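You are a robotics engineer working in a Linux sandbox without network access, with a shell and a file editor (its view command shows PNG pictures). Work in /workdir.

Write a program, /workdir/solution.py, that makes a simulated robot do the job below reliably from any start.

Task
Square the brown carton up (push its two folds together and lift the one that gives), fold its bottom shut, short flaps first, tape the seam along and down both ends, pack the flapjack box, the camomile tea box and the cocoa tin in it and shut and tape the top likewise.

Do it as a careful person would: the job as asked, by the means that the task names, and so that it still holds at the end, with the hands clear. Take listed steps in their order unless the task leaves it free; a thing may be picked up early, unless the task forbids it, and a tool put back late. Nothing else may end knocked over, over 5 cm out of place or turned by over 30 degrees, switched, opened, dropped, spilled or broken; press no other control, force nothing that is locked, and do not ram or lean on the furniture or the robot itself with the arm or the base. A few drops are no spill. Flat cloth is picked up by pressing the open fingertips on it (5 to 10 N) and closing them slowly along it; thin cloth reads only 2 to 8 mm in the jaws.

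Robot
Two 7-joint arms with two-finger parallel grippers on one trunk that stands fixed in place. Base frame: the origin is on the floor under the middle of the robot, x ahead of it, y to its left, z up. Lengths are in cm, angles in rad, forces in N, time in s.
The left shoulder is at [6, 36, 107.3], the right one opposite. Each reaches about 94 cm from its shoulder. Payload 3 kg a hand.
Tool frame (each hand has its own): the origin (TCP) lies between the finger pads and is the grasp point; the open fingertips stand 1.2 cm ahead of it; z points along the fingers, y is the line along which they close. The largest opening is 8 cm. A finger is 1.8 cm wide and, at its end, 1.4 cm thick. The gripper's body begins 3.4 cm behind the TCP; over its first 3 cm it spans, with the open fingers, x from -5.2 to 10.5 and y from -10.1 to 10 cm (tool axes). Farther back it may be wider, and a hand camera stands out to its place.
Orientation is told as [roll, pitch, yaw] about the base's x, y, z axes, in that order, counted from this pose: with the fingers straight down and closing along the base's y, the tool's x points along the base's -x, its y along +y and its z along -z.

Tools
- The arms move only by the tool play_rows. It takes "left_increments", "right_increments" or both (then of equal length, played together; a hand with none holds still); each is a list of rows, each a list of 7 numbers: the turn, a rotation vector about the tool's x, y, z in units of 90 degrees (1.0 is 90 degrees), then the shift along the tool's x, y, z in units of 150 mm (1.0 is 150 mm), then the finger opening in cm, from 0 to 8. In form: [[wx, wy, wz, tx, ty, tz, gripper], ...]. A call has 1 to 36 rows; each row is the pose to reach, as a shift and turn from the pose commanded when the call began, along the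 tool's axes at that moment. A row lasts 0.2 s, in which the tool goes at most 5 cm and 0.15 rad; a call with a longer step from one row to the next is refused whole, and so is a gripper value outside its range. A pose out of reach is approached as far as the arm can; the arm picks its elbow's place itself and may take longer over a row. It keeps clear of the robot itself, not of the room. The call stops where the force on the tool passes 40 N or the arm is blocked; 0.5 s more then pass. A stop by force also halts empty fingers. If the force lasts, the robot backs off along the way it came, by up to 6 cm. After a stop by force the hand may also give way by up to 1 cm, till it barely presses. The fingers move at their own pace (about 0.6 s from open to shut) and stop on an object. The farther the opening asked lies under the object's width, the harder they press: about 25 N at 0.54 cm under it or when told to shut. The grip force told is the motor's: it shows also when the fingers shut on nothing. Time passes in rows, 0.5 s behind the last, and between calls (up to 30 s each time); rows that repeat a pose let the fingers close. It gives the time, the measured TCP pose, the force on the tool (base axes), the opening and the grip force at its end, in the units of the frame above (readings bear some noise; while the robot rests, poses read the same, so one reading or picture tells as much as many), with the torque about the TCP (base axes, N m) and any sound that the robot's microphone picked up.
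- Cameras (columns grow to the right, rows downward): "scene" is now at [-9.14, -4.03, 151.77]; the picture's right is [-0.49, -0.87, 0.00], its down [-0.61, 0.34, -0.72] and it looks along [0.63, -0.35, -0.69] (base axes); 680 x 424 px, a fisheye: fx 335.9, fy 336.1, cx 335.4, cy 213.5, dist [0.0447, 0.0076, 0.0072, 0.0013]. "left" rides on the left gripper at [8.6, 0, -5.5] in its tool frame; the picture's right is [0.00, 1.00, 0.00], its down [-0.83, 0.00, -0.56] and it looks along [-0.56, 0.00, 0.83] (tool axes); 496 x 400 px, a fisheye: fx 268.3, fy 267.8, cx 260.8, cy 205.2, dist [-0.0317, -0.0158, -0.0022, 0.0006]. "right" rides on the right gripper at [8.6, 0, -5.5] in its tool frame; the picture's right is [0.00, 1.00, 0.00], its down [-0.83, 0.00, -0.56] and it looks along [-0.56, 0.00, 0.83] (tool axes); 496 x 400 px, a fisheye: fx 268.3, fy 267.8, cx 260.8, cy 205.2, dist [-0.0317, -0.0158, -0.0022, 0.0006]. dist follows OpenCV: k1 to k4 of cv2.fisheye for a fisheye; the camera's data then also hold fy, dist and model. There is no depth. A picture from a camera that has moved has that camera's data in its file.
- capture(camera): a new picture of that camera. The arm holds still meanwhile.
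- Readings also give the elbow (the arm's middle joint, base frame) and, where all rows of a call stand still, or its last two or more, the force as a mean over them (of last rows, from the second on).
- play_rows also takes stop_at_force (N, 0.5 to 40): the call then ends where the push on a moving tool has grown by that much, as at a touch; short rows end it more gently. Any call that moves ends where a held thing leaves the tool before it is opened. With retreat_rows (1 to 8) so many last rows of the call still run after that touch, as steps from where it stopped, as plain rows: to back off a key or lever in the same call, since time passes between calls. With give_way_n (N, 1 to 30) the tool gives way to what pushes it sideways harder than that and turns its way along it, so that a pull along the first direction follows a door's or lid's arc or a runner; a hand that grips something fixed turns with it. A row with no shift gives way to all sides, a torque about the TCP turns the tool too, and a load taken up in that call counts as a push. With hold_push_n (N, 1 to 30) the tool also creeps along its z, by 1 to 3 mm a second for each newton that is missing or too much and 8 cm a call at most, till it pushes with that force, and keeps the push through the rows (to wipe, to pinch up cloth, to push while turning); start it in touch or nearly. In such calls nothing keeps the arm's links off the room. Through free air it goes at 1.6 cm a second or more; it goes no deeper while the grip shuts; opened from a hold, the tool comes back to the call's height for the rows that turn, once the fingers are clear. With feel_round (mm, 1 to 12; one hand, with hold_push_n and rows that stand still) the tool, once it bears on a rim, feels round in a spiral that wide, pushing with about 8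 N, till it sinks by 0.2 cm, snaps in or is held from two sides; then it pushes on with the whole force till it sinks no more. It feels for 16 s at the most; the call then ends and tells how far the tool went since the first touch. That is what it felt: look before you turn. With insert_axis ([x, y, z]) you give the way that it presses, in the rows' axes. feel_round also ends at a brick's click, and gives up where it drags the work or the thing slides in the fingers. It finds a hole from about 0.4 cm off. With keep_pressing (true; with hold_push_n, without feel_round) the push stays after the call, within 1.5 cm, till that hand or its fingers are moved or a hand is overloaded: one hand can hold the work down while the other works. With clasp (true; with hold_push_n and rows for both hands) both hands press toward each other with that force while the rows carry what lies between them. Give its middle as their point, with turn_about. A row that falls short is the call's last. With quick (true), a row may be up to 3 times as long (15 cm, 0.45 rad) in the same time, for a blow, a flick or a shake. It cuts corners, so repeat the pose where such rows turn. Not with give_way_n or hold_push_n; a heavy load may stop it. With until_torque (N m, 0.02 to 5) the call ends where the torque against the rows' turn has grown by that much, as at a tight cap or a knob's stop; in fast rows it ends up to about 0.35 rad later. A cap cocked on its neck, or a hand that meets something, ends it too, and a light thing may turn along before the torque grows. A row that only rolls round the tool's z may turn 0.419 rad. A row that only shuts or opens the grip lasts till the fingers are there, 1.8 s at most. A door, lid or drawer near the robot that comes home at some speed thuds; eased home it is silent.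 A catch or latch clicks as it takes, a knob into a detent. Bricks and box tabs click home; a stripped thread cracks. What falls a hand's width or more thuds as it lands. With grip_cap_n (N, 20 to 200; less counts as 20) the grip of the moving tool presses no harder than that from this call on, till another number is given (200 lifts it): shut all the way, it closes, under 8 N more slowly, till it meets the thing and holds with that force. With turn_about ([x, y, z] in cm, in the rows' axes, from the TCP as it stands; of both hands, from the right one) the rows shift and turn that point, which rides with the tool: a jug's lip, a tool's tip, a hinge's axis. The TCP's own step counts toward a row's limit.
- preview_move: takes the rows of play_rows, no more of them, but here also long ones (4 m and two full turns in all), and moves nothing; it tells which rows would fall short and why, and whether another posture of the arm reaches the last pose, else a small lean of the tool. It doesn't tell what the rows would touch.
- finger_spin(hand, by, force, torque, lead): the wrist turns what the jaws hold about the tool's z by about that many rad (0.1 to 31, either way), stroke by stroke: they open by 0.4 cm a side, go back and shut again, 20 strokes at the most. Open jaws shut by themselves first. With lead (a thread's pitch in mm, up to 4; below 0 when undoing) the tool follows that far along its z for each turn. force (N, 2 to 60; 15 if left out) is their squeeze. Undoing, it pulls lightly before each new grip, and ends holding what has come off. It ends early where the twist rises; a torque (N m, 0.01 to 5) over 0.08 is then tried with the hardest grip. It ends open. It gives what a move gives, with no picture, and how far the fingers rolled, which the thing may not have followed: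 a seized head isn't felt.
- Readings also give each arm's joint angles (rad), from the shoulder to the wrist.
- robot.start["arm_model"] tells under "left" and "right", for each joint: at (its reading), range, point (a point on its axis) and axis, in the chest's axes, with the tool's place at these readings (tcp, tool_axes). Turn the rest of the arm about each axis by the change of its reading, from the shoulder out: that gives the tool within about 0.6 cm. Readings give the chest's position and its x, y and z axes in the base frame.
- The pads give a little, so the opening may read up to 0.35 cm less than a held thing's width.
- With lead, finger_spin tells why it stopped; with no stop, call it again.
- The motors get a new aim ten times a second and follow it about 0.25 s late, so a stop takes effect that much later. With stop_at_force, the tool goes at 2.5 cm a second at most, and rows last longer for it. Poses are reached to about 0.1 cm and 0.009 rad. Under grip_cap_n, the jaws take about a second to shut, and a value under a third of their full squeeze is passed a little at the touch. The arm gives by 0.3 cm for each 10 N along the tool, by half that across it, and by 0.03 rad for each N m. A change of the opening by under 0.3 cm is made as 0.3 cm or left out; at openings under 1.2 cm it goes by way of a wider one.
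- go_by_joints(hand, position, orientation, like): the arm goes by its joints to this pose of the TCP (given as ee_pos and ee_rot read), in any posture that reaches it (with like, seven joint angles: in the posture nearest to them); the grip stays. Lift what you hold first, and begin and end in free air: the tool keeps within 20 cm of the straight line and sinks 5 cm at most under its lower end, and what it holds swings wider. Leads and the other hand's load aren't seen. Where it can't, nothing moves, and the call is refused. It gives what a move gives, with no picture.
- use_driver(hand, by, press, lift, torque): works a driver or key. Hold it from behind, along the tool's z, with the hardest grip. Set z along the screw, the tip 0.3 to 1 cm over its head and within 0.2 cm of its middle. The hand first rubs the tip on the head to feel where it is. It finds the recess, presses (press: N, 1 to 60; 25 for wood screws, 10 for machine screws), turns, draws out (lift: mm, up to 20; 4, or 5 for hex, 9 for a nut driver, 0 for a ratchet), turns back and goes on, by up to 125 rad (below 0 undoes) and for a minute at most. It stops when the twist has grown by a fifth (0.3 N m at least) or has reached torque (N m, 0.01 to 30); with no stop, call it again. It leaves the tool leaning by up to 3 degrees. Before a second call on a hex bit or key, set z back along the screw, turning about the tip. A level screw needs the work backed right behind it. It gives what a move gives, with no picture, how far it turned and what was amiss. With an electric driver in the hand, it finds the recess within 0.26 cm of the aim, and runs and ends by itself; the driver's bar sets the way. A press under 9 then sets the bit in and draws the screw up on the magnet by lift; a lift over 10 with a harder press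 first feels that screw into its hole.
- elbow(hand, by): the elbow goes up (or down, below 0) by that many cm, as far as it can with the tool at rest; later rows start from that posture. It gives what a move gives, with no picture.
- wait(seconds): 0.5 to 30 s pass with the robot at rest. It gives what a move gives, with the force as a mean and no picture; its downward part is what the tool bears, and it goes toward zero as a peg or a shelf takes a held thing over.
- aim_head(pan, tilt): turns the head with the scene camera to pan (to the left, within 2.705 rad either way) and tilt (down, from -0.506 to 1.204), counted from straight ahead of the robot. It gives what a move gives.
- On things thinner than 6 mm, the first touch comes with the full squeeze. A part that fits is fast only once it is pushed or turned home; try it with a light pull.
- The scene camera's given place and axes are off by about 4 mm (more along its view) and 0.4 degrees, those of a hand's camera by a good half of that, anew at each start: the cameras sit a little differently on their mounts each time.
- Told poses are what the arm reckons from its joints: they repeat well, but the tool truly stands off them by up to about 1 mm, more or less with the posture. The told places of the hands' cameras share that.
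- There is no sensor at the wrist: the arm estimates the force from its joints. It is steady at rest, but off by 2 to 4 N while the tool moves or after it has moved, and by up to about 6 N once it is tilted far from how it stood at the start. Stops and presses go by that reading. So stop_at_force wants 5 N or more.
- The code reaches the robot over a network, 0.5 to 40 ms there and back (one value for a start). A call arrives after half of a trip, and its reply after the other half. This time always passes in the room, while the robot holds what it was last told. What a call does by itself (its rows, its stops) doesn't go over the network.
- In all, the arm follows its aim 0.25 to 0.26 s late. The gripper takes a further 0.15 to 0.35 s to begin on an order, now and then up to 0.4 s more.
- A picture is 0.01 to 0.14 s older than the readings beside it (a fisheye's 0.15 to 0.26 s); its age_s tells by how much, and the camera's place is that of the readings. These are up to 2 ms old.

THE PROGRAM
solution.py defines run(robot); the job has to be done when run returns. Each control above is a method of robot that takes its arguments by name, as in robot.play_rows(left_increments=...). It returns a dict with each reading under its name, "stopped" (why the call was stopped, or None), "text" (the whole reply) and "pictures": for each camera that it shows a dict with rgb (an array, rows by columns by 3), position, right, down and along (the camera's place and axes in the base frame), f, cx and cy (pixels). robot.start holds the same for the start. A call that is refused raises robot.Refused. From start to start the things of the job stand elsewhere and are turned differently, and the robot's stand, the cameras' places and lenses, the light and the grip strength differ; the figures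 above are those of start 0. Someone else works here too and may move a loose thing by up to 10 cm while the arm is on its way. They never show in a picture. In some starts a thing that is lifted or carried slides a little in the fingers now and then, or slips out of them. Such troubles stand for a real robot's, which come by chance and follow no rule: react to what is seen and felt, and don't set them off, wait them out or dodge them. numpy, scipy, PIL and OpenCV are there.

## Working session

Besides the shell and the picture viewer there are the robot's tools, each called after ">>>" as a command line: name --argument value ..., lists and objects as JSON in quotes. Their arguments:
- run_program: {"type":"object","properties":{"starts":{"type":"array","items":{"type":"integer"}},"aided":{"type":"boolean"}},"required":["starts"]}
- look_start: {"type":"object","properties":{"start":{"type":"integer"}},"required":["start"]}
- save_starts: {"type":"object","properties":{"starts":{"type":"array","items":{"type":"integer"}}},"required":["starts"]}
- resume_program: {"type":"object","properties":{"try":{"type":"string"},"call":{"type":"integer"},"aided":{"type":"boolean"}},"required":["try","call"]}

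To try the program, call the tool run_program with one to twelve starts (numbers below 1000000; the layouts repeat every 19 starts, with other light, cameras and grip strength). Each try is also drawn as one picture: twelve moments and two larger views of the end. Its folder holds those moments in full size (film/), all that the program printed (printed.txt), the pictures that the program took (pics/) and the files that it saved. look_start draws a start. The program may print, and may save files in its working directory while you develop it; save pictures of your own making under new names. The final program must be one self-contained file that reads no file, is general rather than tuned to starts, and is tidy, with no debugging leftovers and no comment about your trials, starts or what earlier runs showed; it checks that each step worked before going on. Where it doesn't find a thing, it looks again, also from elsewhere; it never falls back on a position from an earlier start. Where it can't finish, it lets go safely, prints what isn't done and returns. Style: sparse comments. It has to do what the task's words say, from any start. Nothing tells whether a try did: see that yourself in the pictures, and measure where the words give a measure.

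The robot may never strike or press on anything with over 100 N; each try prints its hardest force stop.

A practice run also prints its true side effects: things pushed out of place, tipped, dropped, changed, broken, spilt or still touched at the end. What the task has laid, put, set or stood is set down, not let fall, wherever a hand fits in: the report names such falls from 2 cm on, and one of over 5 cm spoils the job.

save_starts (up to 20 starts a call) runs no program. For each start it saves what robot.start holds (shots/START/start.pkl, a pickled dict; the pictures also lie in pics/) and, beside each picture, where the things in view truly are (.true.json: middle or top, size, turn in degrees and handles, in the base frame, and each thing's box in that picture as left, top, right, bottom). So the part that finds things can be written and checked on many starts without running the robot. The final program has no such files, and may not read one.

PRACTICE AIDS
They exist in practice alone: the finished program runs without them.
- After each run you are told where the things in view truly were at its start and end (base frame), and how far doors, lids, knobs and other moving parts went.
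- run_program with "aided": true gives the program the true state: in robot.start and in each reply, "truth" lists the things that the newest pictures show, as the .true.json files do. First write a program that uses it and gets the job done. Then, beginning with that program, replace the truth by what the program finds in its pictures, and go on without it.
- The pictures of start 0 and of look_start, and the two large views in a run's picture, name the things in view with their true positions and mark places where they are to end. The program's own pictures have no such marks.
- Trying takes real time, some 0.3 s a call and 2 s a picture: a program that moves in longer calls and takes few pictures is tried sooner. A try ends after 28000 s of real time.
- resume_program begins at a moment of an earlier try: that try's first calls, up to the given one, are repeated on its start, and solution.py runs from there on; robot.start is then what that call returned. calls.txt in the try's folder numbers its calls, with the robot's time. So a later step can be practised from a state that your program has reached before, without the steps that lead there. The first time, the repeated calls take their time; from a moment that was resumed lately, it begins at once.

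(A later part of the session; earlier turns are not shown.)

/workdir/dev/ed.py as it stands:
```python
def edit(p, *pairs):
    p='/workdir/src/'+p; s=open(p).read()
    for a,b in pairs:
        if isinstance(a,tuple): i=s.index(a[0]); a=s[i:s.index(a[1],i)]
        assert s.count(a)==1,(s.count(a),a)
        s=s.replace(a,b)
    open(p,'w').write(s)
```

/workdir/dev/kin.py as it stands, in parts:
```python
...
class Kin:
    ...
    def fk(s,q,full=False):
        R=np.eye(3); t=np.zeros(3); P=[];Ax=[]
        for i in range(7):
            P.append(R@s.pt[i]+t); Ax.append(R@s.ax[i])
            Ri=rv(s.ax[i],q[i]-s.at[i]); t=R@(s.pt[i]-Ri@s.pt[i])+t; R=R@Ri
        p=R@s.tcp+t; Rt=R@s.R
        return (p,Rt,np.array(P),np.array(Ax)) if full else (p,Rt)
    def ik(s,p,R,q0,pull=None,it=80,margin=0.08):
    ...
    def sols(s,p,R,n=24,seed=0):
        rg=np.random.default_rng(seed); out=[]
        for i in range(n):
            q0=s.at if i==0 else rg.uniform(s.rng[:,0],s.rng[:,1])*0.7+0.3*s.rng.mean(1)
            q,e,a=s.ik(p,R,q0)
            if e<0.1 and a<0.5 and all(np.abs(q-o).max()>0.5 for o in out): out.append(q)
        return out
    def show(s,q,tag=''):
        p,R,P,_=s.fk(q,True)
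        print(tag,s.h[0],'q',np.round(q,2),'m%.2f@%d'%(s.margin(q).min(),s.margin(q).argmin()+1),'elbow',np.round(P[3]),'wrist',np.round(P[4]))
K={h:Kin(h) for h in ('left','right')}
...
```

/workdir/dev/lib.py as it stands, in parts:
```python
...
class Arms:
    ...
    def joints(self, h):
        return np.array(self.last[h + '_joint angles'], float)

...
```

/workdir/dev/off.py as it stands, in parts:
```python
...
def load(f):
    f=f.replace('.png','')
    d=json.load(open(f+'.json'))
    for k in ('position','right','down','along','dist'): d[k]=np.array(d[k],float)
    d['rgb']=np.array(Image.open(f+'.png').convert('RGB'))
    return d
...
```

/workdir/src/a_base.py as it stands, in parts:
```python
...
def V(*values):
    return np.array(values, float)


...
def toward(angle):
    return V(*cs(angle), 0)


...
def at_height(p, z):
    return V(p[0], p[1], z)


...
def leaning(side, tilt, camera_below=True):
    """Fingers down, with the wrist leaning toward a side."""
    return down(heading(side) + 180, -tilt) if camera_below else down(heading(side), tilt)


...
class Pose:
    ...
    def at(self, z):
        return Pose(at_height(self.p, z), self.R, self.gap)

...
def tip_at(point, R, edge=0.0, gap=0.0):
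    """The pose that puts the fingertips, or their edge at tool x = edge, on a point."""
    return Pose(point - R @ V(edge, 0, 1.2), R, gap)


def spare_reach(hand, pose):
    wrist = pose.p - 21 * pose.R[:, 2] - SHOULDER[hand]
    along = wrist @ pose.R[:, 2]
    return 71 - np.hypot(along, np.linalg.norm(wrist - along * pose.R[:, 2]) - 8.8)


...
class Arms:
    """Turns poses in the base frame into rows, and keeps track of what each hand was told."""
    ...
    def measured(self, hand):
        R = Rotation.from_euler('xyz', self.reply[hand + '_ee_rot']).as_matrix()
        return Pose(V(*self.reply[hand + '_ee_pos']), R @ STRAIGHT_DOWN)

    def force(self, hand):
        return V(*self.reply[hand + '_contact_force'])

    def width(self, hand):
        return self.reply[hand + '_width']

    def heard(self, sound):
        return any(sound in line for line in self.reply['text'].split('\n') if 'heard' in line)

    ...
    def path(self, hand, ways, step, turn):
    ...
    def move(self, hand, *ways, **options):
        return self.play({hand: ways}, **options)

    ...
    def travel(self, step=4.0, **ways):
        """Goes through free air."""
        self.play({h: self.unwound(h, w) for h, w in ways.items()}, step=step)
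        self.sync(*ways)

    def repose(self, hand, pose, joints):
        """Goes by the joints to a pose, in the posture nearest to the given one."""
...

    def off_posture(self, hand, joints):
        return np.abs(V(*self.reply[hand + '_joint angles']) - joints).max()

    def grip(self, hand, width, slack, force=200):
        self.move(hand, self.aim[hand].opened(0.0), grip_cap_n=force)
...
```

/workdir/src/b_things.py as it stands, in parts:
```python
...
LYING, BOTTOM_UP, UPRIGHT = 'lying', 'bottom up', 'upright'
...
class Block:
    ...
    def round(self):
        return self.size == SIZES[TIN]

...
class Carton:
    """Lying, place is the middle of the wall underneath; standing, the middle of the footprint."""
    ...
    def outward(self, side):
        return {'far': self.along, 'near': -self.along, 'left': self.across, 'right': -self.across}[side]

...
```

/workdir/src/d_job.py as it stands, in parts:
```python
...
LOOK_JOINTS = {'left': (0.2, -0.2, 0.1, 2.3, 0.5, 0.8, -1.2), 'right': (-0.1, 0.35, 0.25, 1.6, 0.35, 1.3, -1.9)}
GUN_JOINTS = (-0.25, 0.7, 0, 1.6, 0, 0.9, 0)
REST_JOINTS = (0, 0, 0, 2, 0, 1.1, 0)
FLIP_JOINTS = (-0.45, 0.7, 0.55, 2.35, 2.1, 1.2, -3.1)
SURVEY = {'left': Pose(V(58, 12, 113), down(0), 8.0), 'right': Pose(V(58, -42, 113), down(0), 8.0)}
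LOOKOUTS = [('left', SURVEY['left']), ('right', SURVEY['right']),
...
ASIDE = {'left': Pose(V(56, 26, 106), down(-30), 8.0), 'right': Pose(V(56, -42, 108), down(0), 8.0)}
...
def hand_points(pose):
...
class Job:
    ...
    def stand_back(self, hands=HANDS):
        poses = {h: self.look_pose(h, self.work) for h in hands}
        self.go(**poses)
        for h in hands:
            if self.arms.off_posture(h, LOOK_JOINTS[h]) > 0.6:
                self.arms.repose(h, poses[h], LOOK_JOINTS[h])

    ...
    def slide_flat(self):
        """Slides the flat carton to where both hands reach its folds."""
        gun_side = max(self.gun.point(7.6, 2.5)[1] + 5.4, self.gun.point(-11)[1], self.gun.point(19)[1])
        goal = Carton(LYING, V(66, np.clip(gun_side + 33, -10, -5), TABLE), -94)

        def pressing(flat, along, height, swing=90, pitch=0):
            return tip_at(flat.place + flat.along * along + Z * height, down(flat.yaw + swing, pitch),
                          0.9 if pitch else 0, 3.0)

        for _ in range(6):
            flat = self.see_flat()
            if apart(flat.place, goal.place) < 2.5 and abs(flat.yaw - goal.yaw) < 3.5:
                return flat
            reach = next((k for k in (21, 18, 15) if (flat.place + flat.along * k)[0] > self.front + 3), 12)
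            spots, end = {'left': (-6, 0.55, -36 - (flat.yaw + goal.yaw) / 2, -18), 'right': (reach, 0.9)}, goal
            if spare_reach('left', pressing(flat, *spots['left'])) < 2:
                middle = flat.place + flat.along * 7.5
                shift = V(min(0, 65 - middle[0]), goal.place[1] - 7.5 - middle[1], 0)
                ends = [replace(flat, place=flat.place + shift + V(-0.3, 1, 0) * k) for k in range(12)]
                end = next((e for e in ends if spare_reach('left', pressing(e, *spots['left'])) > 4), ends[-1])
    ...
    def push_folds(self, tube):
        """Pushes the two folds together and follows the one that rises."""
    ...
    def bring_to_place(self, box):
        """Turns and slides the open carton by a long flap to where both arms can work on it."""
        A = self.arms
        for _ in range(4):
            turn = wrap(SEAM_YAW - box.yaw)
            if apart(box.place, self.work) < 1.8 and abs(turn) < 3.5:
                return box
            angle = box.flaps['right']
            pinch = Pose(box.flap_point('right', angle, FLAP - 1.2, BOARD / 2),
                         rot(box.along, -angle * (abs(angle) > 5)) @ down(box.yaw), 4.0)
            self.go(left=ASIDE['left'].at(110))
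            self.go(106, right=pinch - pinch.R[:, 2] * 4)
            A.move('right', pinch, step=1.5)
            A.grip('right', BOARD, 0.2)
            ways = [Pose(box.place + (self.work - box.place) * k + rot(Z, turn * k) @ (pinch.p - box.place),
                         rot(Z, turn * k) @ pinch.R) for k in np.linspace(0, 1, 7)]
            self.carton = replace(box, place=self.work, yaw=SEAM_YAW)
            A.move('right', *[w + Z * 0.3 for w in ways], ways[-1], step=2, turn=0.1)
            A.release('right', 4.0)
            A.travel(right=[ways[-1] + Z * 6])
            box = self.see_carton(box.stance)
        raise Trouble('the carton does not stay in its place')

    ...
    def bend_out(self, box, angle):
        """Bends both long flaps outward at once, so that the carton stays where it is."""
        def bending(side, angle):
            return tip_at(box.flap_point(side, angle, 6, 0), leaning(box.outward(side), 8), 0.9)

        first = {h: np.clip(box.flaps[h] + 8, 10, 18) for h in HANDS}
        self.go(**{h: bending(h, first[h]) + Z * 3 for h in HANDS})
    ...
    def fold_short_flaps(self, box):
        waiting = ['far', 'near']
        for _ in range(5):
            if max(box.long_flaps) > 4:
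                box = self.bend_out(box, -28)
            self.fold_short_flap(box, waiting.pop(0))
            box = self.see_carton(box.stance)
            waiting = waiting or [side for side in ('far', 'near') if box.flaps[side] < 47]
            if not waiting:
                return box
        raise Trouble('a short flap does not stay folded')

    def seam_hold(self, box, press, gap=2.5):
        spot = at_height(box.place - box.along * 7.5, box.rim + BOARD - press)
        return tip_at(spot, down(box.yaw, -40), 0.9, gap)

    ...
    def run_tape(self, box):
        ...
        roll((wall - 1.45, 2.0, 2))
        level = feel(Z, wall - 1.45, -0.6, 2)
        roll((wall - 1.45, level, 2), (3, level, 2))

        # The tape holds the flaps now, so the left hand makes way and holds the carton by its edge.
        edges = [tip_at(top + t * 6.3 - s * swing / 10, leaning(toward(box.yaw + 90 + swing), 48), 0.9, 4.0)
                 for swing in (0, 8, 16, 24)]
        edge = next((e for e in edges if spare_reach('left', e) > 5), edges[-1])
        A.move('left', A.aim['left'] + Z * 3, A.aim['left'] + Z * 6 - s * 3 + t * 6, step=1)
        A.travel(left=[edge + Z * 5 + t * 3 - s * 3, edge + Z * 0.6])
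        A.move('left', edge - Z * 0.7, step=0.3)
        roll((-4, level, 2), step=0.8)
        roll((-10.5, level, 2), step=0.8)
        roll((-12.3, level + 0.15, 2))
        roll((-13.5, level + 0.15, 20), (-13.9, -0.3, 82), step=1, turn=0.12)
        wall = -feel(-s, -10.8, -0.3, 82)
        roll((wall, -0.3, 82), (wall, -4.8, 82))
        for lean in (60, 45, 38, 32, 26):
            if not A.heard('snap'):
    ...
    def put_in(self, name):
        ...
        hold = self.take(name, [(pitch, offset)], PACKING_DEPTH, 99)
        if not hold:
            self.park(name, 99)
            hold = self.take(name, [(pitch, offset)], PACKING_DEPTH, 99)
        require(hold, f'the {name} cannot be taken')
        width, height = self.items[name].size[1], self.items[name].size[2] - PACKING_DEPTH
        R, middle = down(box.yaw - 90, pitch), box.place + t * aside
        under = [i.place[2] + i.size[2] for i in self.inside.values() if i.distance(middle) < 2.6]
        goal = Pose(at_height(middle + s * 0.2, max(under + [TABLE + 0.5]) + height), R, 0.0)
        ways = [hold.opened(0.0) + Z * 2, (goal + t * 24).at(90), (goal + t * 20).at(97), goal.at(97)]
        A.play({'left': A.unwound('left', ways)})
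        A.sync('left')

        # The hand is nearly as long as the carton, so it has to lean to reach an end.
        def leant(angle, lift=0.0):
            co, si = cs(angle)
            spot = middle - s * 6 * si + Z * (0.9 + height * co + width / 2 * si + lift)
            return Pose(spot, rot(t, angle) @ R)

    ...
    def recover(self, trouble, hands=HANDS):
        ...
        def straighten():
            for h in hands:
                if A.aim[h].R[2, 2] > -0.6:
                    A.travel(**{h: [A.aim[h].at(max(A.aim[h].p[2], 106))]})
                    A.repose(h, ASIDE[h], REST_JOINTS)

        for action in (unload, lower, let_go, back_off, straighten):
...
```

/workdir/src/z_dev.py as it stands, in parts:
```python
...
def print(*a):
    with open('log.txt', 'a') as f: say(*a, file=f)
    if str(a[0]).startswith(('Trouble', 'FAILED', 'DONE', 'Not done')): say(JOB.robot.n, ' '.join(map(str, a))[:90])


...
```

```bash
cd /workdir && cat > dev/k_edge.py <<'E'
import sys; sys.path.insert(0,'/workdir/dev')
import kin, numpy as np
ns={}; exec(''.join(open('/workdir/src/'+f).read() for f in ('a_base.py','b_things.py','c_see.py','d_job.py')),ns); globals().update(ns)
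k=kin.K['left']; print(np.round(k.rng,2).tolist())
np.set_printoptions(precision=1,suppress=True)
for stance,place,yaw,q0 in ((BOTTOM_UP,V(63.6,-2.6,74),-32.4,[1.208,.36,-.745,2.347,-.768,-.274,.906]),(BOTTOM_UP,V(62.5,-2.6,74),-29,[.5,.3,0,2.1,-1.9,-.05,1.9]),(UPRIGHT,V(62.4,-2.9,74),-29,[.9,.5,-.2,2.4,.1,-.4,.1])):
    box=Carton(stance,place,yaw); s,t=box.along,box.across; top=at_height(box.place,box.rim+.22)
    hold=Job.seam_hold(None,box,1.15)
    edges=[tip_at(top+t*6.3-s*sw/10,leaning(toward(box.yaw+90+sw),48),.9,4.) for sw in (0,8,16,24)]
    edge=next((e for e in edges if spare_reach('left',e)>5),edges[-1]); print([round(spare_reach('left',e),1) for e in edges])
    a=hold+Z*7-s*3+t*6; b=edge+Z*6+t*3-s*3
    qa,e,_=k.ik(a.p,a.R,q0); k.show(qa,'lift %.1f'%e)
    for q in k.sols(b.p,b.R): k.show(q,'  sol')
    qb,e,_=k.ik(b.p,b.R,[.2,.7,.2,1.3,.5,1.2,-1.5]); k.show(qb,'edge %.1f'%e)
    q2,e,_=k.ik(edge.p,edge.R,qb); k.show(q2,'down %.1f'%e)
    for u in np.linspace(0,1,7):
        p,R=k.fk(qa+(qb-qa)*u); P=hand_points(Pose(p,R,4.)); d=P-top
        print('   s %.1f t %.1f z %.1f | max s %.1f min z %.1f'%((p-top)@s,(p-top)@t,(p-top)[2],(d@s).max(),d[:,2].min()))
E
python dev/k_edge.py
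```

```text
[[-2.86, 2.86], [-1.73, 1.73], [-2.86, 2.86], [0.1, 3.04], [-2.86, 2.86], [-0.58, 3.12], [-3.65, 2.08]]
[np.float64(7.3), np.float64(10.4), np.float64(13.4), np.float64(16.4)]
lift 0.0 l q [-0.4  0.1  0.8  2.4 -0.8 -0.1  0.6] m0.50@6 elbow [ 18.  35. 138.] wrist [ 44.  22. 111.]
  sol l q [-0.1  0.6  0.5  1.5  0.5  1.4 -2. ] m1.09@2 elbow [ 31.  35. 128.] wrist [ 66.  22. 117.]
  sol l q [-0.5  0.9  1.1  1.5  0.   1.2 -1.8] m0.80@2 elbow [ 33.  43. 123.] wrist [ 67.  24. 115.]
  sol l q [ 0.4  0.6 -0.2  1.5  0.9  1.5 -2.2] m1.12@2 elbow [ 29.  28. 129.] wrist [ 67.  21. 118.]
  sol l q [ 2.5 -1.2 -1.8  1.5 -0.3  1.3 -1.5] m0.36@1 elbow [ 35.  47. 117.] wrist [ 67.  25. 114.]
  sol l q [-2.1 -1.1  1.8  1.4  1.6  2.1 -2.3] m0.63@2 elbow [ 28.  15. 120.] wrist [ 67.  20. 119.]
edge 0.0 l q [-0.   0.6  0.3  1.5  0.6  1.4 -2.1] m1.11@2 elbow [ 31.  34. 129.] wrist [ 66.  22. 117.]
down 0.0 l q [ 0.1  0.8  0.3  1.4  0.6  1.3 -2.1] m0.97@2 elbow [ 33.  32. 125.] wrist [ 67.  18. 111.]
   s -10.6 t 6.0 z 7.5 | max s -9.1 min z 4.7
   s -7.4 t 12.0 z 7.2 | max s -5.1 min z 5.1
   s -6.0 t 15.9 z 6.0 | max s -2.6 min z 3.9
   s -5.5 t 17.2 z 4.6 | max s 0.2 min z 3.0
   s -5.1 t 16.1 z 4.0 | max s 3.1 min z 2.2
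   s -4.2 t 13.3 z 4.8 | max s 5.6 min z 2.8
   s -3.0 t 9.6 z 7.5 | max s 7.1 min z 3.2
[np.float64(9.7), np.float64(12.8), np.float64(15.8), np.float64(18.7)]
lift 0.0 l q [ 0.2  0.1  0.2  2.5 -0.8 -0.1  0.7] m0.47@6 elbow [ 16.  33. 138.] wrist [ 43.  22. 112.]
  sol l q [-0.1  0.6  0.5  1.6  0.6  1.3 -2. ] m1.18@2 elbow [ 29.  35. 130.] wrist [ 64.  22. 117.]
  sol l q [-0.6  0.9  1.1  1.7  0.1  1.1 -1.7] m0.85@2 elbow [ 32.  45. 125.] wrist [ 64.  24. 115.]
  sol l q [ 0.4  0.5 -0.2  1.6  0.9  1.4 -2.2] m1.20@2 elbow [ 27.  28. 131.] wrist [ 64.  21. 118.]
  sol l q [ 2.4 -1.2 -1.8  1.6 -0.3  1.2 -1.5] m0.44@1 elbow [ 34.  49. 118.] wrist [ 65.  25. 114.]
  sol l q [-2.  -1.   1.8  1.6  1.6  2.  -2.3] m0.68@2 elbow [ 26.  14. 122.] wrist [ 64.  20. 119.]
edge 0.0 l q [-0.   0.5  0.3  1.6  0.7  1.3 -2.1] m1.19@2 elbow [ 29.  34. 131.] wrist [ 64.  22. 117.]
down 0.0 l q [ 0.   0.7  0.4  1.5  0.7  1.2 -2.1] m1.04@2 elbow [ 32.  32. 127.] wrist [ 65.  18. 111.]
   s -10.6 t 6.0 z 7.5 | max s -9.1 min z 4.7
   s -7.3 t 11.7 z 6.6 | max s -5.0 min z 4.4
   s -5.9 t 15.6 z 5.1 | max s -2.4 min z 2.9
   s -5.5 t 16.9 z 3.6 | max s 0.5 min z 1.9
   s -5.1 t 15.7 z 2.9 | max s 3.3 min z 1.3
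   s -4.3 t 12.9 z 4.0 | max s 5.6 min z 2.0
   s -3.0 t 9.6 z 7.5 | max s 7.1 min z 3.2
[np.float64(9.5), np.float64(12.5), np.float64(15.5), np.float64(18.3)]
lift 0.0 l q [ 0.6  0.2 -0.1  2.5 -0.1 -0.3  0.1] m0.25@6 elbow [ 19.  28. 136.] wrist [ 39.  18. 103.]
  sol l q [-0.1  0.7  0.5  1.7  0.6  1.1 -2.1] m1.06@2 elbow [ 32.  36. 128.] wrist [ 64.  22. 110.]
  sol l q [-2.  -1.1  1.9  1.6  1.7  1.9 -2.4] m0.60@2 elbow [ 26.  13. 119.] wrist [ 65.  19. 112.]
  sol l q [ 0.4  0.6 -0.2  1.6  0.9  1.4 -2.3] m1.10@2 elbow [ 30.  27. 128.] wrist [ 64.  20. 111.]
  sol l q [-0.6  1.   1.1  1.7 -0.1  1.  -1.7] m0.69@2 elbow [ 34.  46. 120.] wrist [ 64.  24. 108.]
  sol l q [ 2.5 -1.3 -1.8  1.7 -0.4  1.1 -1.5] m0.41@1 elbow [ 35.  49. 115.] wrist [ 64.  25. 107.]
edge 0.0 l q [-0.   0.6  0.3  1.6  0.7  1.2 -2.1] m1.09@2 elbow [ 31.  34. 128.] wrist [ 64.  21. 110.]
down 0.0 l q [ 0.   0.8  0.4  1.5  0.6  1.1 -2.1] m0.92@2 elbow [ 34.  32. 124.] wrist [ 65.  17. 104.]
   s -10.6 t 6.0 z 7.5 | max s -9.1 min z 4.7
   s -8.3 t 9.3 z 4.9 | max s -5.7 min z 3.0
   s -7.0 t 11.4 z 2.8 | max s -2.7 min z 0.9
   s -6.1 t 12.0 z 1.5 | max s 0.8 min z 0.0
   s -5.2 t 11.5 z 1.6 | max s 3.6 min z -0.2
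   s -4.2 t 10.4 z 3.5 | max s 5.8 min z 1.5
   s -3.0 t 9.6 z 7.5 | max s 7.1 min z 3.2
```

View /tmp/a.png

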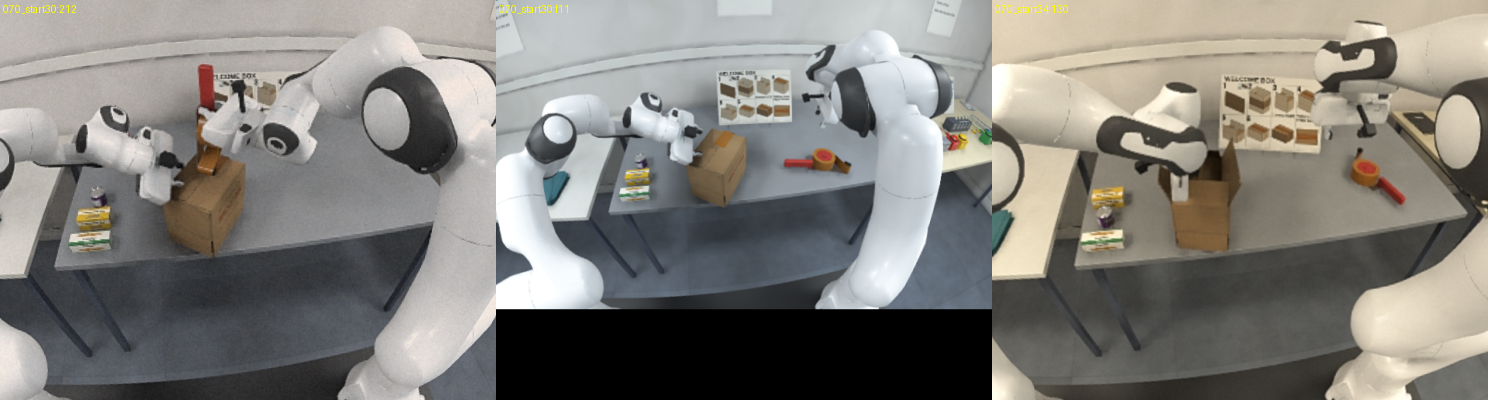

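```bash
cd /workdir && cat > dev/e30.py <<'E'

def run(robot):
    np.set_printoptions(precision=2, suppress=True)
    A = Arms(robot); A.aim['left'].gap = 0.0
    top = A.aim['left']; print(top.p, A.width('left'), A.force('left'), robot.start['left_joint angles'])
    for z in (91, 86, 84, 83, 82.5, 82, 81.5, 81, 80.5, 80, 79.5):
        try: A.move('left', top.at(z), step=1.0)
        except Trouble as t: print(t); break
        print(z, A.measured('left').p, A.force('left'), V(*A.reply['left_torque']), A.width('left'))
        if z in (83, 80.5): robot.capture(camera='scene'); robot.capture(camera='left')
    print(A.reply['left_joint angles'], A.reply['left_elbow'])
E
cat src/a_base.py dev/e30.py > solution.py
```

```text
(no output)
```

>>> resume_program --try "070_start23" --call 279 --aided true

```text
start 23: the program ran to its end; ended at 632 s after 15 calls; force stops 0; side effects: welcome tea is still touched; welcome cocoa is still touched; picture: runs/071_start23/film.png
truly, at the start (base frame, cm): brown carton middle [70.1, -21.3, 74.2], turned -75.0 degrees; flapjack box middle [58.6, 4.1, 76.1], turned 122.0 degrees; brown carton inside top [65.3, -22.6, 81.8], turned -75.0 degrees; camomile tea box middle [78.7, 17.1, 76.4], turned 166.0 degrees; cocoa tin middle [69.6, 1.5, 76.8], turned 38.0 degrees; brown carton back bottom flap middle [64.9, -38.2, 75.1], turned to 0.0 degrees (shut 90.0, open 0.0); brown carton front bottom flap middle [61.1, -23.7, 74.2], turned to 0.0 degrees (shut 90.0, open 0.0); brown carton back wall middle [74.0, -35.8, 75.1], turned to 178.0 degrees (shut 90.0, open 0.0); brown carton left bottom flap middle [60.5, -20.2, 74.8], turned to 0.0 degrees (shut 90.0, open 0.0); brown carton left wall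 middle [69.2, -17.9, 74.8], turned to 2.0 degrees (shut 90.0, open 0.0); brown carton back top flap middle [83.1, -33.4, 75.1], turned to 0.0 degrees (shut 90.0, open 0.0); brown carton left top flap middle [77.9, -15.6, 74.8], turned to 0.0 degrees (shut 90.0, open 0.0); red tape gun middle [77.0, -60.3, 76.9], turned -7.0 degrees; brown carton front top flap middle [79.2, -18.9, 74.2], turned to 0.0 degrees (shut 90.0, open 0.0)
truly, at the end (base frame, cm): brown carton middle [58.6, -10.1, 79.7], turned 151.0 degrees; flapjack box middle [55.9, 33.0, 76.1], turned 90.0 degrees; camomile tea box middle [62.3, -3.6, 79.5], turned 61.0 degrees; cocoa tin middle [57.3, 0.8, 77.7], turned -21.0 degrees; brown carton back wall middle [65.4, 3.7, 79.7], turned to 92.6 degrees (shut 90.0, open 0.0); brown carton back bottom flap middle [63.6, 0.3, 74.2], turned to 90.1 degrees (shut 90.0, open 0.0); brown carton left bottom flap middle [68.4, -6.9, 74.5], turned to 89.8 degrees (shut 90.0, open 0.0); brown carton right bottom flap middle [55.6, 0.5, 74.5], turned to 89.7 degrees (shut 90.0, open 0.0); brown carton left wall middle [71.8, -8.6, 79.7], turned to 87.4 degrees (shut 90.0, open 0.0); brown carton back top flap middle [67.0, 6.5, 87.3], turned to -57.6 degrees (shut 90.0, open 0.0); brown carton right wall middle [52.2, 2.2, 79.7], turned to 87.4 degrees (shut 90.0, open 0.0); brown carton left top flap middle [71.8, -8.6, 88.7], turned to -0.0 degrees (shut 90.0, open 0.0); brown carton front top flap middle [57.0, -12.9, 87.4], turned to -56.8 degrees (shut 90.0, open 0.0); brown carton right top flap middle [52.2, 2.1, 88.7], turned to 0.0 degrees (shut 90.0, open 0.0); red tape gun middle [67.1, -47.9, 76.9], turned -100.0 degrees; carton leaflet middle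 [102.5, -24.6, 87.3], turned -97.0 degrees
truly, parts that move: brown carton back bottom flap turns from 90 (shut) to 0 (open) degrees: 0 at the start, -4.9 to 90.3 on the way, 90.1 at the end; brown carton front bottom flap turns from 90 (shut) to 0 (open) degrees: 0 at the start, -1.4 to 90.3 on the way, 90.1 at the end; brown carton back wall turns from 90 (shut) to 0 (open) degrees: 178 at the start, 89 to 178 on the way, 92.6 at the end; brown carton left bottom flap turns from 90 (shut) to 0 (open) degrees: 0 at the start, 0 to 110.8 on the way, 89.8 at the end; brown carton left wall turns from 90 (shut) to 0 (open) degrees: 2 at the start, 2 to 91 on the way, 87.4 at the end; brown carton back top flap turns from 90 (shut) to 0 (open) degrees: 0 at the start, -114.4 to 1.5 on the way, -57.6 at the end; brown carton left top flap turns from 90 (shut) to 0 (open) degrees: 0 at the start, 0 to 0 on the way, -0 at the end; brown carton front top flap turns from 90 (shut) to 0 (open) degrees: 0 at the start, -113.3 to 1.3 on the way, -56.8 at the end
[62.66 -2.07 97.11] 5.05 [-0.8  1.2 -1.1] [0.422, 0.553, 0.297, 1.567, -0.497, 1.145, -1.155]
91 [62.64 -2.16 90.97] [-0.9  0.7 -1.2] [-0.31 -0.26 -0.04] 5.05
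86 [62.57 -2.21 85.93] [-1.4  0.7 -1.1] [-0.22 -0.23 -0.12] 5.05
84 [62.56 -2.19 83.92] [-0.7  0.3 -0.5] [-0.19 -0.17 -0.09] 5.05
83 [62.61 -2.2  82.94] [-1.2  1.4 -0.4] [-0.37 -0.33 -0.14] 5.05
82.5 [62.6  -2.2  82.49] [-0.6  0.7 -0.5] [-0.2  -0.16 -0.05] 5.05
82 [62.6  -2.2  81.96] [-0.8 -0.7 -0.7] [-0.04 -0.21 -0.09] 5.05
81.5 [62.65 -2.25 81.72] [-1.6  0.5  3.8] [-0.01 -0.17 -0.2 ] 5.05
81 [62.73 -2.35 81.69] [-1.3  0.  11.5] [-0.02  0.23 -0.12] 5.05
80.5 [62.83 -2.44 81.65] [ 0.3  0.8 19. ] [ 0.2   0.56 -0.22] 5.05
80 [62.93 -2.57 81.62] [ 1.1  0.5 26.6] [ 0.32  0.82 -0.16] 5.05
79.5 [62.96 -2.6  81.58] [ 3.2  0.7 36.2] [ 0.48  1.26 -0.08] 5.05
[0.456, 0.815, 0.243, 1.539, -0.581, 0.948, -1.066] [30.7, 21.69, 123.21]
```

```bash
cd /workdir && cat > dev/t_tin.py <<'E'
import sys,pickle,glob,numpy as np
for d in sorted(glob.glob('runs/'+sys.argv[1])):
    out=[]; C=None
    for f in sorted(glob.glob(d+'/*.pkl')):
        p=pickle.load(open(f,'rb'))
        if not p['stage'].startswith('pack'): continue
        T={t['name']:t for t in p['truth']}
        c=T.get('brown carton')
        if not c: continue
        y=np.radians(c['yaw']+180); s=np.array([np.cos(y),np.sin(y)]); t=np.array([-s[1],s[0]]); M=np.array(c['centre'][:2])+t*7.67
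        if p['camera']=='left' and np.linalg.norm(np.array(p['reply']['left_ee_pos'][:2])-M)<3:
            out.append(' '.join('%s s%.1f t%.1f z%.1f'%(n[:3],(np.array(T[n]['centre'][:2])-M)@s,(np.array(T[n]['centre'][:2])-M)@t,T[n]['centre'][2]) for n in ('cocoa tin','camomile tea box','flapjack box') if n in T and np.linalg.norm(np.array(T[n]['centre'][:2])-M)<12))
    if out: print(d[-11:],out[0],'|',out[-1])
E
python dev/t_tin.py '0[67][90]*'
```

```text
069_start19 coc s-7.0 t0.7 z77.5 | coc s-8.0 t0.9 z77.5 cam s-0.1 t-0.1 z76.8 fla s-0.1 t-0.0 z81.3
069_start25 coc s-7.5 t0.9 z77.5 | coc s-8.3 t0.9 z77.5 cam s-0.3 t-0.3 z76.8 fla s-0.1 t-0.2 z81.3
069_start26 coc s-7.1 t1.0 z77.5 | coc s-7.9 t1.0 z77.5 cam s0.2 t-0.0 z76.8 fla s0.2 t-0.1 z81.3
069_start27 coc s-6.8 t1.3 z77.5 | coc s-7.7 t1.4 z77.5 cam s0.3 t-0.3 z76.8 fla s0.1 t-0.0 z81.3
069_start29 coc s-6.5 t1.6 z77.5 | coc s-7.3 t1.6 z77.5 cam s0.3 t-0.0 z76.8 fla s0.1 t0.0 z81.3
069_start31 coc s-6.6 t1.2 z77.5 | coc s-7.2 t1.2 z77.5 cam s0.2 t-0.3 z76.8 fla s-0.1 t-0.0 z81.3
069_start36 coc s-6.7 t0.9 z77.5 | coc s-7.6 t0.9 z77.5 cam s0.0 t-0.3 z76.8 fla s-0.2 t-0.1 z81.3
069_start37 coc s-6.7 t1.4 z77.5 | coc s-8.0 t1.5 z77.5 cam s-0.2 t0.1 z76.8 fla s0.1 t0.3 z81.3
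070_start20 coc s-7.1 t1.0 z77.5 | coc s-8.0 t1.2 z77.5 cam s-0.0 t-0.6 z76.8 fla s0.0 t-0.5 z81.3
070_start21 coc s-7.2 t1.9 z77.5 | coc s-8.1 t1.8 z77.5 cam s-0.2 t0.3 z76.8 fla s-0.4 t0.3 z81.3
070_start22 coc s-7.2 t1.0 z77.5 | coc s-7.9 t1.1 z77.5 cam s0.1 t-0.1 z76.8 fla s-0.0 t-0.2 z81.3
070_start23 coc s-6.6 t1.2 z77.5 | coc s-7.4 t1.3 z77.5 cam s0.0 t-0.3 z76.8 fla s-0.1 t-0.1 z81.3
070_start24 coc s-6.7 t1.0 z77.5 | coc s-7.3 t1.0 z77.5 cam s0.0 t0.4 z76.8 fla s-0.5 t0.2 z81.3
070_start26 coc s-6.8 t1.3 z77.5 | coc s-8.0 t1.3 z77.5 cam s0.1 t0.1 z76.8 fla s0.1 t-0.2 z81.3
070_start28 coc s-7.5 t1.2 z77.5 | coc s-8.4 t1.3 z77.5 cam s-0.4 t-0.2 z76.8 fla s-0.3 t-0.1 z81.3
070_start32 coc s-6.9 t1.7 z77.5 | coc s-7.1 t1.7 z77.5 cam s0.2 t0.0 z76.8 fla s-0.3 t0.2 z81.3
070_start33 coc s-6.7 t1.5 z77.5 | coc s-7.1 t1.5 z77.5 cam s0.3 t-0.1 z76.8 fla s-0.2 t-0.1 z81.3
070_start35 coc s-7.1 t1.0 z77.5 | coc s-8.0 t1.1 z77.5 cam s-0.1 t-0.4 z76.8 fla s-0.2 t-0.5 z81.3
```

```bash
cd /workdir && sed -n '/== 2/,/== 3/p' runs/070_start26/log.txt | cut -c1-250; echo; sed -n '/== 6/,/== 7/p' runs/070_start32/log.txt | cut -c1-170 | sed -n 6,22p; grep -h -A1 '  at ' runs/069*/log.txt runs/070*/log.txt | grep Trouble: | cut -c1-70 | sed 's/row [0-9]*//' | sort | uniq -c | sort -rn
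```

```text
== 2 square the carton up 39
  42 flat_carton 1.27 lying (73.2,-20.6) -110.9 sk2   | true lying (73.7,-20.0) -111.0 sk2  
  49 flat_carton 1.30 lying (68.7,-11.9) -115.3 sk2   | true lying (69.2,-11.3) -116.0 sk2  
  56 flat_carton 1.31 lying (65.9,-9.6) -94.0 sk2   | true lying (66.3,-9.2) -94.0 sk2  
  at 71 Trouble ['attempt:1643', 'square_up:1116', 'fold_first_flap:1063', 'require:25'] [-2.1 -1.   0.8] [-0.2  0.2  1. ] 5.97 4.0 [66.4 -2.6 90. ] [ 65.  -21.6  89.3]
Trouble: the carton did not open
  80 carton 1.11 lying (66.0,-11.1) -93.5 sk0   | true lying (66.0,-10.9) -94.0 sk2  4s
  at 95 Trouble ['attempt:1643', 'square_up:1116', 'fold_first_flap:1063', 'require:25'] [-3.  -0.4  0.8] [ 0.2  0.2 -0.4] 5.97 4.0 [66.4 -4.1 90. ] [ 65.2 -23.1  89.3]
Trouble: the carton did not open
  104 carton 1.09 lying (65.9,-12.4) -93.0 sk0   | true lying (66.0,-12.3) -93.0 sk2  5s
  129 carton 1.13 lying (67.3,-10.8) -87.4 sk86   | true lying (67.3,-11.0) -88.0 sk87  5s
    grip right 0.31 43.0
  142 carton 1.23 bottom up (66.5,-9.8) -89.6 sk84 r0 l0 f62 n9  | true bottom up (66.4,-10.0) -90.0 sk86 r0 l-1 n0 f59 4s
== 3 shut and tape the bottom 142

  278 carton 1.19 upright (62.5,-2.6) -27.4 sk87 r-54 l-56 f0 n0  | true upright (62.4,-2.8) -28.0 sk87 r-58 l-57 n0 f-0 3s
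  282 item 1.21 camo (67.5,26.1) 99 h4.8  | true camo (67.2,26.2) 99 h4.8 
  285 item 1.17 camo (67.2,26.5) 99 h4.8  | true camo (67.2,26.2) 99 h4.8 
  SHORT 288 ['left h, approached as far as the arm can: row 6 (row 6: joint 6 at its end (1 is at the shoulder); short by 0.8 cm and 0.0 rad)']
  at 288 Trouble ['pack:1591', 'put_in:1552', 'park:953', 'rake:939', 'mv:1789', 'move:201', 'play:188', 'require:25'] [3.5 3.1 5.5] [ 0.1  0.9 -0.5] 0.92 8.01 [61.4 27.4
Trouble: the left hand fell short
  295 packed -1.00 None  
  298 item -1.00 None  | true camo (61.4,27.0) 99 h4.8 
  301 item 0.73 camo (61.5,27.1) 99 h4.8  | true camo (61.4,27.0) 99 h4.8 
  305 carton 1.16 upright (62.4,-2.5) -27.0 sk88 r-56 l-57 f-2 n6  | true upright (62.4,-2.8) -28.0 sk87 r-58 l-57 n0 f-0 3s
  309 item 0.96 camo (61.6,27.0) 99 h4.8  | true camo (61.4,27.0) 99 h4.8 
    grip left 5.08 16.0
    set down 2.55 off 14 [2.1 3.7 0.3]
  320 packed 1.19 camo (63.1,-3.4) 64 h4.8  
  324 carton 1.14 upright (62.4,-2.5) -27.2 sk87 r-56 l-57 f2 n6  | true upright (62.4,-2.8) -28.0 sk87 r-58 l-57 n0 f-0 4s
  328 item 0.86 flap (75.5,26.6) 91 h4.2  | true flap (75.1,26.7) -90 h4.2 
    grip left 4.59 16.8
     14 Trouble: the long flaps are not shut
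      6 Trouble: the left hand fell short
      4 Trouble: the left hand missed its hold
      4 Trouble: a thing slipped out of the right hand
      3 Trouble: the right hand fell short
      3 Trouble: stopped in  (left hand): the force on the tool passed i
      3 Trouble: a thing slipped out of the left hand
      2 Trouble: the carton did not open
      2 Trouble: stopped in  (left hand): the force on the tool passed it
      2 Trouble: something is in the way of the left hand
      1 Trouble: the tape does not hold
      1 Trouble: stopped in  (left hand): the held thing left the tool; t
      1 Trouble: stopped in  (left hand): the arm was blocked (hand on so
```

```bash
cd /workdir && sed -n 56,72p runs/070_start26/calls.txt | tr '\n' ';'; cat > dev/e31.py <<'E'

def run(robot):
    np.set_printoptions(precision=2, suppress=True)
    job = Job(robot); A = job.arms
    tube = Carton(LYING, V(65.9, -9.6, 74), -94.0, 2); job.carton = tube
    both = A.both
    def logged(l, r, **k):
        out = both(l, r, **k)
        T = {t['name']: t for t in robot.capture(camera='scene')['truth']}
        c = T['brown carton']; a = toward(c['yaw']); p = V(*c['centre'])
        print('wall', T.get('brown carton left wall', {}).get('now'), 'c', p, 'L', round((A.measured('left').p - p) @ a, 2), round(A.measured('left').p[2], 2), A.force('left'), 'R', round((A.measured('right').p - p) @ a, 2), round(A.measured('right').p[2], 2), A.force('right'))
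        return out
    A.both = logged
    job.push_folds(tube)
E
cat src/a_base.py src/b_things.py src/c_see.py src/d_job.py dev/e31.py > solution.py
```

```text
56 93.6 s capture;57 99.2 s play_rows;58 100.8 s play_rows;59 102.9 s play_rows;60 103.8 s play_rows;61 104.7 s play_rows;62 105.6 s play_rows;63 106.8 s play_rows;64 108.1 s play_rows;65 109.4 s play_rows;66 110.7 s play_rows;67 111.8 s play_rows;68 112.8 s play_rows;69 113.8 s play_rows;70 118.5 s play_rows;71 120.0 s play_rows;72 120.0 s capture;
```

>>> resume_program --try "070_start26" --call 56 --aided true

```text
start 26: the program ran to its end; ended at 114 s after 24 calls; force stops 0; side effects: welcome carton right is still touched; picture: runs/072_start26/film.png
truly, at the start (base frame, cm): brown carton middle [73.7, -20.0, 74.2], turned -111.0 degrees; flapjack box middle [62.6, 9.3, 76.1], turned 64.0 degrees; brown carton inside top [69.1, -18.2, 81.8], turned -111.0 degrees; camomile tea box middle [77.1, 1.4, 76.4], turned 166.0 degrees; cocoa tin middle [51.3, 10.5, 76.8], turned 155.0 degrees; brown carton back bottom flap middle [59.6, -30.5, 75.1], turned to 0.0 degrees (shut 90.0, open 0.0); brown carton back wall middle [68.3, -33.9, 75.1], turned to 178.0 degrees (shut 90.0, open 0.0); brown carton front bottom flap middle [65.0, -16.6, 74.2], turned to 0.0 degrees (shut 90.0, open 0.0); brown carton left bottom flap middle [66.6, -13.4, 74.8], turned to 0.0 degrees (shut 90.0, open 0.0); brown carton back top flap middle [77.1, -37.3, 75.1], turned to 0.0 degrees (shut 90.0, open 0.0); brown carton left wall middle [75.0, -16.7, 74.8], turned to 2.0 degrees (shut 90.0, open 0.0); brown carton front top flap middle [82.5, -23.4, 74.2], turned to 0.0 degrees (shut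 90.0, open 0.0); red tape gun middle [77.7, -53.4, 76.9], turned 12.0 degrees; brown carton left top flap middle [83.4, -19.9, 74.8], turned to 0.0 degrees (shut 90.0, open 0.0)
truly, at the end (base frame, cm): brown carton middle [66.2, -9.7, 74.2], turned -94.0 degrees; flapjack box middle [65.5, 32.9, 76.1], turned 89.0 degrees; brown carton inside top [61.2, -9.3, 81.8], turned -94.0 degrees; camomile tea box middle [75.0, 32.8, 76.4], turned 90.0 degrees; cocoa tin middle [56.1, 32.9, 76.8], turned 125.0 degrees; brown carton left wall middle [66.9, 1.6, 81.9], turned to 90.9 degrees (shut 90.0, open 0.0); brown carton right wall middle [65.4, -20.7, 81.9], turned to 90.9 degrees (shut 90.0, open 0.0); brown carton left bottom flap middle [58.0, 2.2, 81.9], turned to 0.0 degrees (shut 90.0, open 0.0); brown carton left top flap middle [75.9, 1.0, 81.9], turned to 0.0 degrees (shut 90.0, open 0.0); brown carton back wall middle [66.2, -9.4, 89.5], turned to 89.1 degrees (shut 90.0, open 0.0); brown carton right bottom flap middle [56.4, -20.1, 81.8], turned to -0.0 degrees (shut 90.0, open 0.0); brown carton right top flap middle [74.4, -21.3, 81.8], turned to -0.0 degrees (shut 90.0, open 0.0); brown carton back bottom flap middle [56.8, -8.8, 89.5], turned to 0.0 degrees (shut 90.0, open 0.0); brown carton back top flap middle [75.5, -10.1, 89.5], turned to 0.0 degrees (shut 90.0, open 0.0); brown carton front bottom flap middle [56.8, -9.0, 74.2], turned to 0.1 degrees (shut 90.0, open 0.0); brown carton front top flap middle [75.5, -10.3, 74.2], turned to 0.1 degrees (shut 90.0, open 0.0)
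truly, parts that move: brown carton back bottom flap turns from 90 (shut) to 0 (open) degrees: 0 at the start, 0 to 0 on the way, 0 at the end; brown carton back wall turns from 90 (shut) to 0 (open) degrees: 178 at the start, 89.1 to 178 on the way, 89.1 at the end; brown carton front bottom flap turns from 90 (shut) to 0 (open) degrees: 0 at the start, 0 to 0.1 on the way, 0.1 at the end; brown carton left bottom flap turns from 90 (shut) to 0 (open) degrees: 0 at the start, 0 to 0 on the way, 0 at the end; brown carton back top flap turns from 90 (shut) to 0 (open) degrees: 0 at the start, 0 to 0 on the way, 0 at the end; brown carton left wall turns from 90 (shut) to 0 (open) degrees: 2 at the start, 2 to 90.9 on the way, 90.9 at the end; brown carton front top flap turns from 90 (shut) to 0 (open) degrees: 0 at the start, 0 to 0.1 on the way, 0.1 at the end; brown carton left top flap turns from 90 (shut) to 0 (open) degrees: 0 at the start, 0 to 0 on the way, 0 at the end
wall 2.0 c [66.3 -9.2 74.2] L -12.81 75.37 [-1.5  1.5 -0.5] R 28.69 75.82 [ 1.2 -0.6  1.1]
wall 2.3 c [66.2 -9.6 74.2] L -12.0 75.36 [-2.4 21.6  2. ] R 27.09 75.83 [ -0.8 -19.5   0.5]
wall 6.4 c [66.2 -9.6 74.2] L -12.0 75.36 [-2.2 21.5  1.8] R 27.01 76.87 [ -1.  -18.2   1.2]
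wall 13.6 c [66.2 -9.7 74.2] L -12.08 75.36 [-1.4 20.6  1.4] R 26.6 78.73 [ -1.6 -16.4   2. ]
wall 20.9 c [66.2 -9.7 74.2] L -12.1 75.35 [-1.1 17.3  1.4] R 26.06 80.55 [ -1.3 -14.5   3.2]
wall 31.8 c [66.2 -9.7 74.3] L -12.2 75.41 [-1.3 14.6  0.9] R 24.9 82.98 [ -1.2 -11.3   2.9]
wall 47.6 c [66.1 -9.8 74.5] L -12.36 75.54 [-0.8  8.1 -1.9] R 22.51 85.98 [-1.4 -7.9  4.9]
wall 63.0 c [66.1 -9.8 74.7] L -12.41 75.58 [ 0.4  8.7 -1.4] R 19.53 88.24 [-0.9 -6.   7.3]
wall 77.5 c [66.1 -9.8 74.8] L -12.55 75.67 [ 0.   2.  -1.8] R 16.2 89.55 [-1.  -4.2 10.2]
wall 89.7 c [66.1 -9.8 75.2] L -12.59 76.33 [-1.2  2.1 -1.4] R 13.62 90.07 [-2.2 -4.2 16.7]
wall 90.8 c [66.2 -9.7 74.2] L -12.94 76.71 [-0.1  1.8 -2.9] R 12.01 90.18 [-3.7 -2.7 19.6]
```

```bash
cd /workdir && cp -r src dev/src_070 && python - <<'E'
exec(open('dev/ed.py').read())
edit('d_job.py',
("REST_JOINTS = (0, 0, 0, 2, 0, 1.1, 0)\n", "REST_JOINTS = (0, 0, 0, 2, 0, 1.1, 0)\nEDGE_JOINTS = (0, 0.55, 0.3, 1.6, 0.6, 1.3, -2.1)\n"),
("leaning(box.outward(side), 8), 0.9)\n\n        first", "leaning(box.outward(side), 8), 0.9, 6.0)\n\n        first"),
("""            if max(box.long_flaps) > 4:
                box = self.bend_out(box, -28)
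""", """            if max(box.long_flaps) > (4 if box.stance == UPRIGHT else 11):
                box = self.bring_to_place(self.bend_out(box, -14))
"""),
("""        A.move('left', A.aim['left'] + Z * 3, A.aim['left'] + Z * 6 - s * 3 + t * 6, step=1)
        A.travel(left=[edge + Z * 5 + t * 3 - s * 3, edge + Z * 0.6])
""", """        A.move('left', A.aim['left'] + Z * 3, A.aim['left'] + Z * 11 - s * 3 + t * 7, step=1.5)
        with suppress(self.robot.Refused):
            A.repose('left', edge + Z * 10 + t * 3 - s * 3, EDGE_JOINTS)
        A.travel(left=[edge + Z * 5 + t * 3 - s * 3, edge + Z * 0.6])
"""),
("spot = middle - s * 6 * si + Z", "spot = middle - s * 4.3 * (angle / 35) ** 1.5 + Z"),
("middle + s * 0.2, max(under", "middle + s * 0.3, max(under"),
("""                if A.aim[h].R[2, 2] > -0.6:
                    A.travel(**{h: [A.aim[h].at(max(A.aim[h].p[2], 106))]})
                    A.repose(h, ASIDE[h], REST_JOINTS)
""", """                if A.aim[h].R[2, 2] > -0.6 or A.joints(h)[5] < 0:
                    with suppress(Trouble):
                        A.travel(**{h: [A.aim[h].at(max(A.aim[h].p[2], 106))]})
                    A.repose(h, ASIDE[h].at(110), REST_JOINTS)
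"""),
("""        for _ in range(4):
            try:
                step()""", """        for _ in range(6):
            try:
                step()"""),
("if self.arms.off_posture(h, LOOK_JOINTS[h]) > 0.6:", "if np.abs(self.arms.joints(h) - LOOK_JOINTS[h]).max() > 0.6:"),
)
edit('a_base.py',
("""    def off_posture(self, hand, joints):
        return np.abs(V(*self.reply[hand + '_joint angles']) - joints).max()

""", ""),
("    def heard(self, sound):", "    def joints(self, hand):\n        return V(*self.reply[hand + '_joint angles'])\n\n    def heard(self, sound):"),
)
E
cat > dev/x_edge.py <<'E'

_repose = Arms.repose
def rp(A, hand, pose, joints):
    j = A.joints(hand)
    try: _repose(A, hand, pose, joints)
    except Exception as e: print('    REPOSE', hand, repr(e)[:200]); raise
    if joints is EDGE_JOINTS: print('    edge repose', j, A.joints(hand), A.force('right'), A.reply['stopped'], A.reply['text'].split('\n')[0][:150])
Arms.repose = rp
E
python mk.py --extra dev/x_edge.py && awk 'length>120' src/[abcde]_{base,things,see,job,run}.py 2>/dev/null
```

```text
    """Place is under the handle just behind the roll; yaw points to the nose, which may rise; tilt is about its length."""
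            self.edges[blur] = np.dstack([smooth[..., :2] / (smooth[..., 2:] + faint), self.seen]) * self.seen[..., None]
        seen = (~np.isin(parts, [p for p in parts[::len(parts) - 1, ::parts.shape[1] - 1].flat if p])).astype(np.float32)
```

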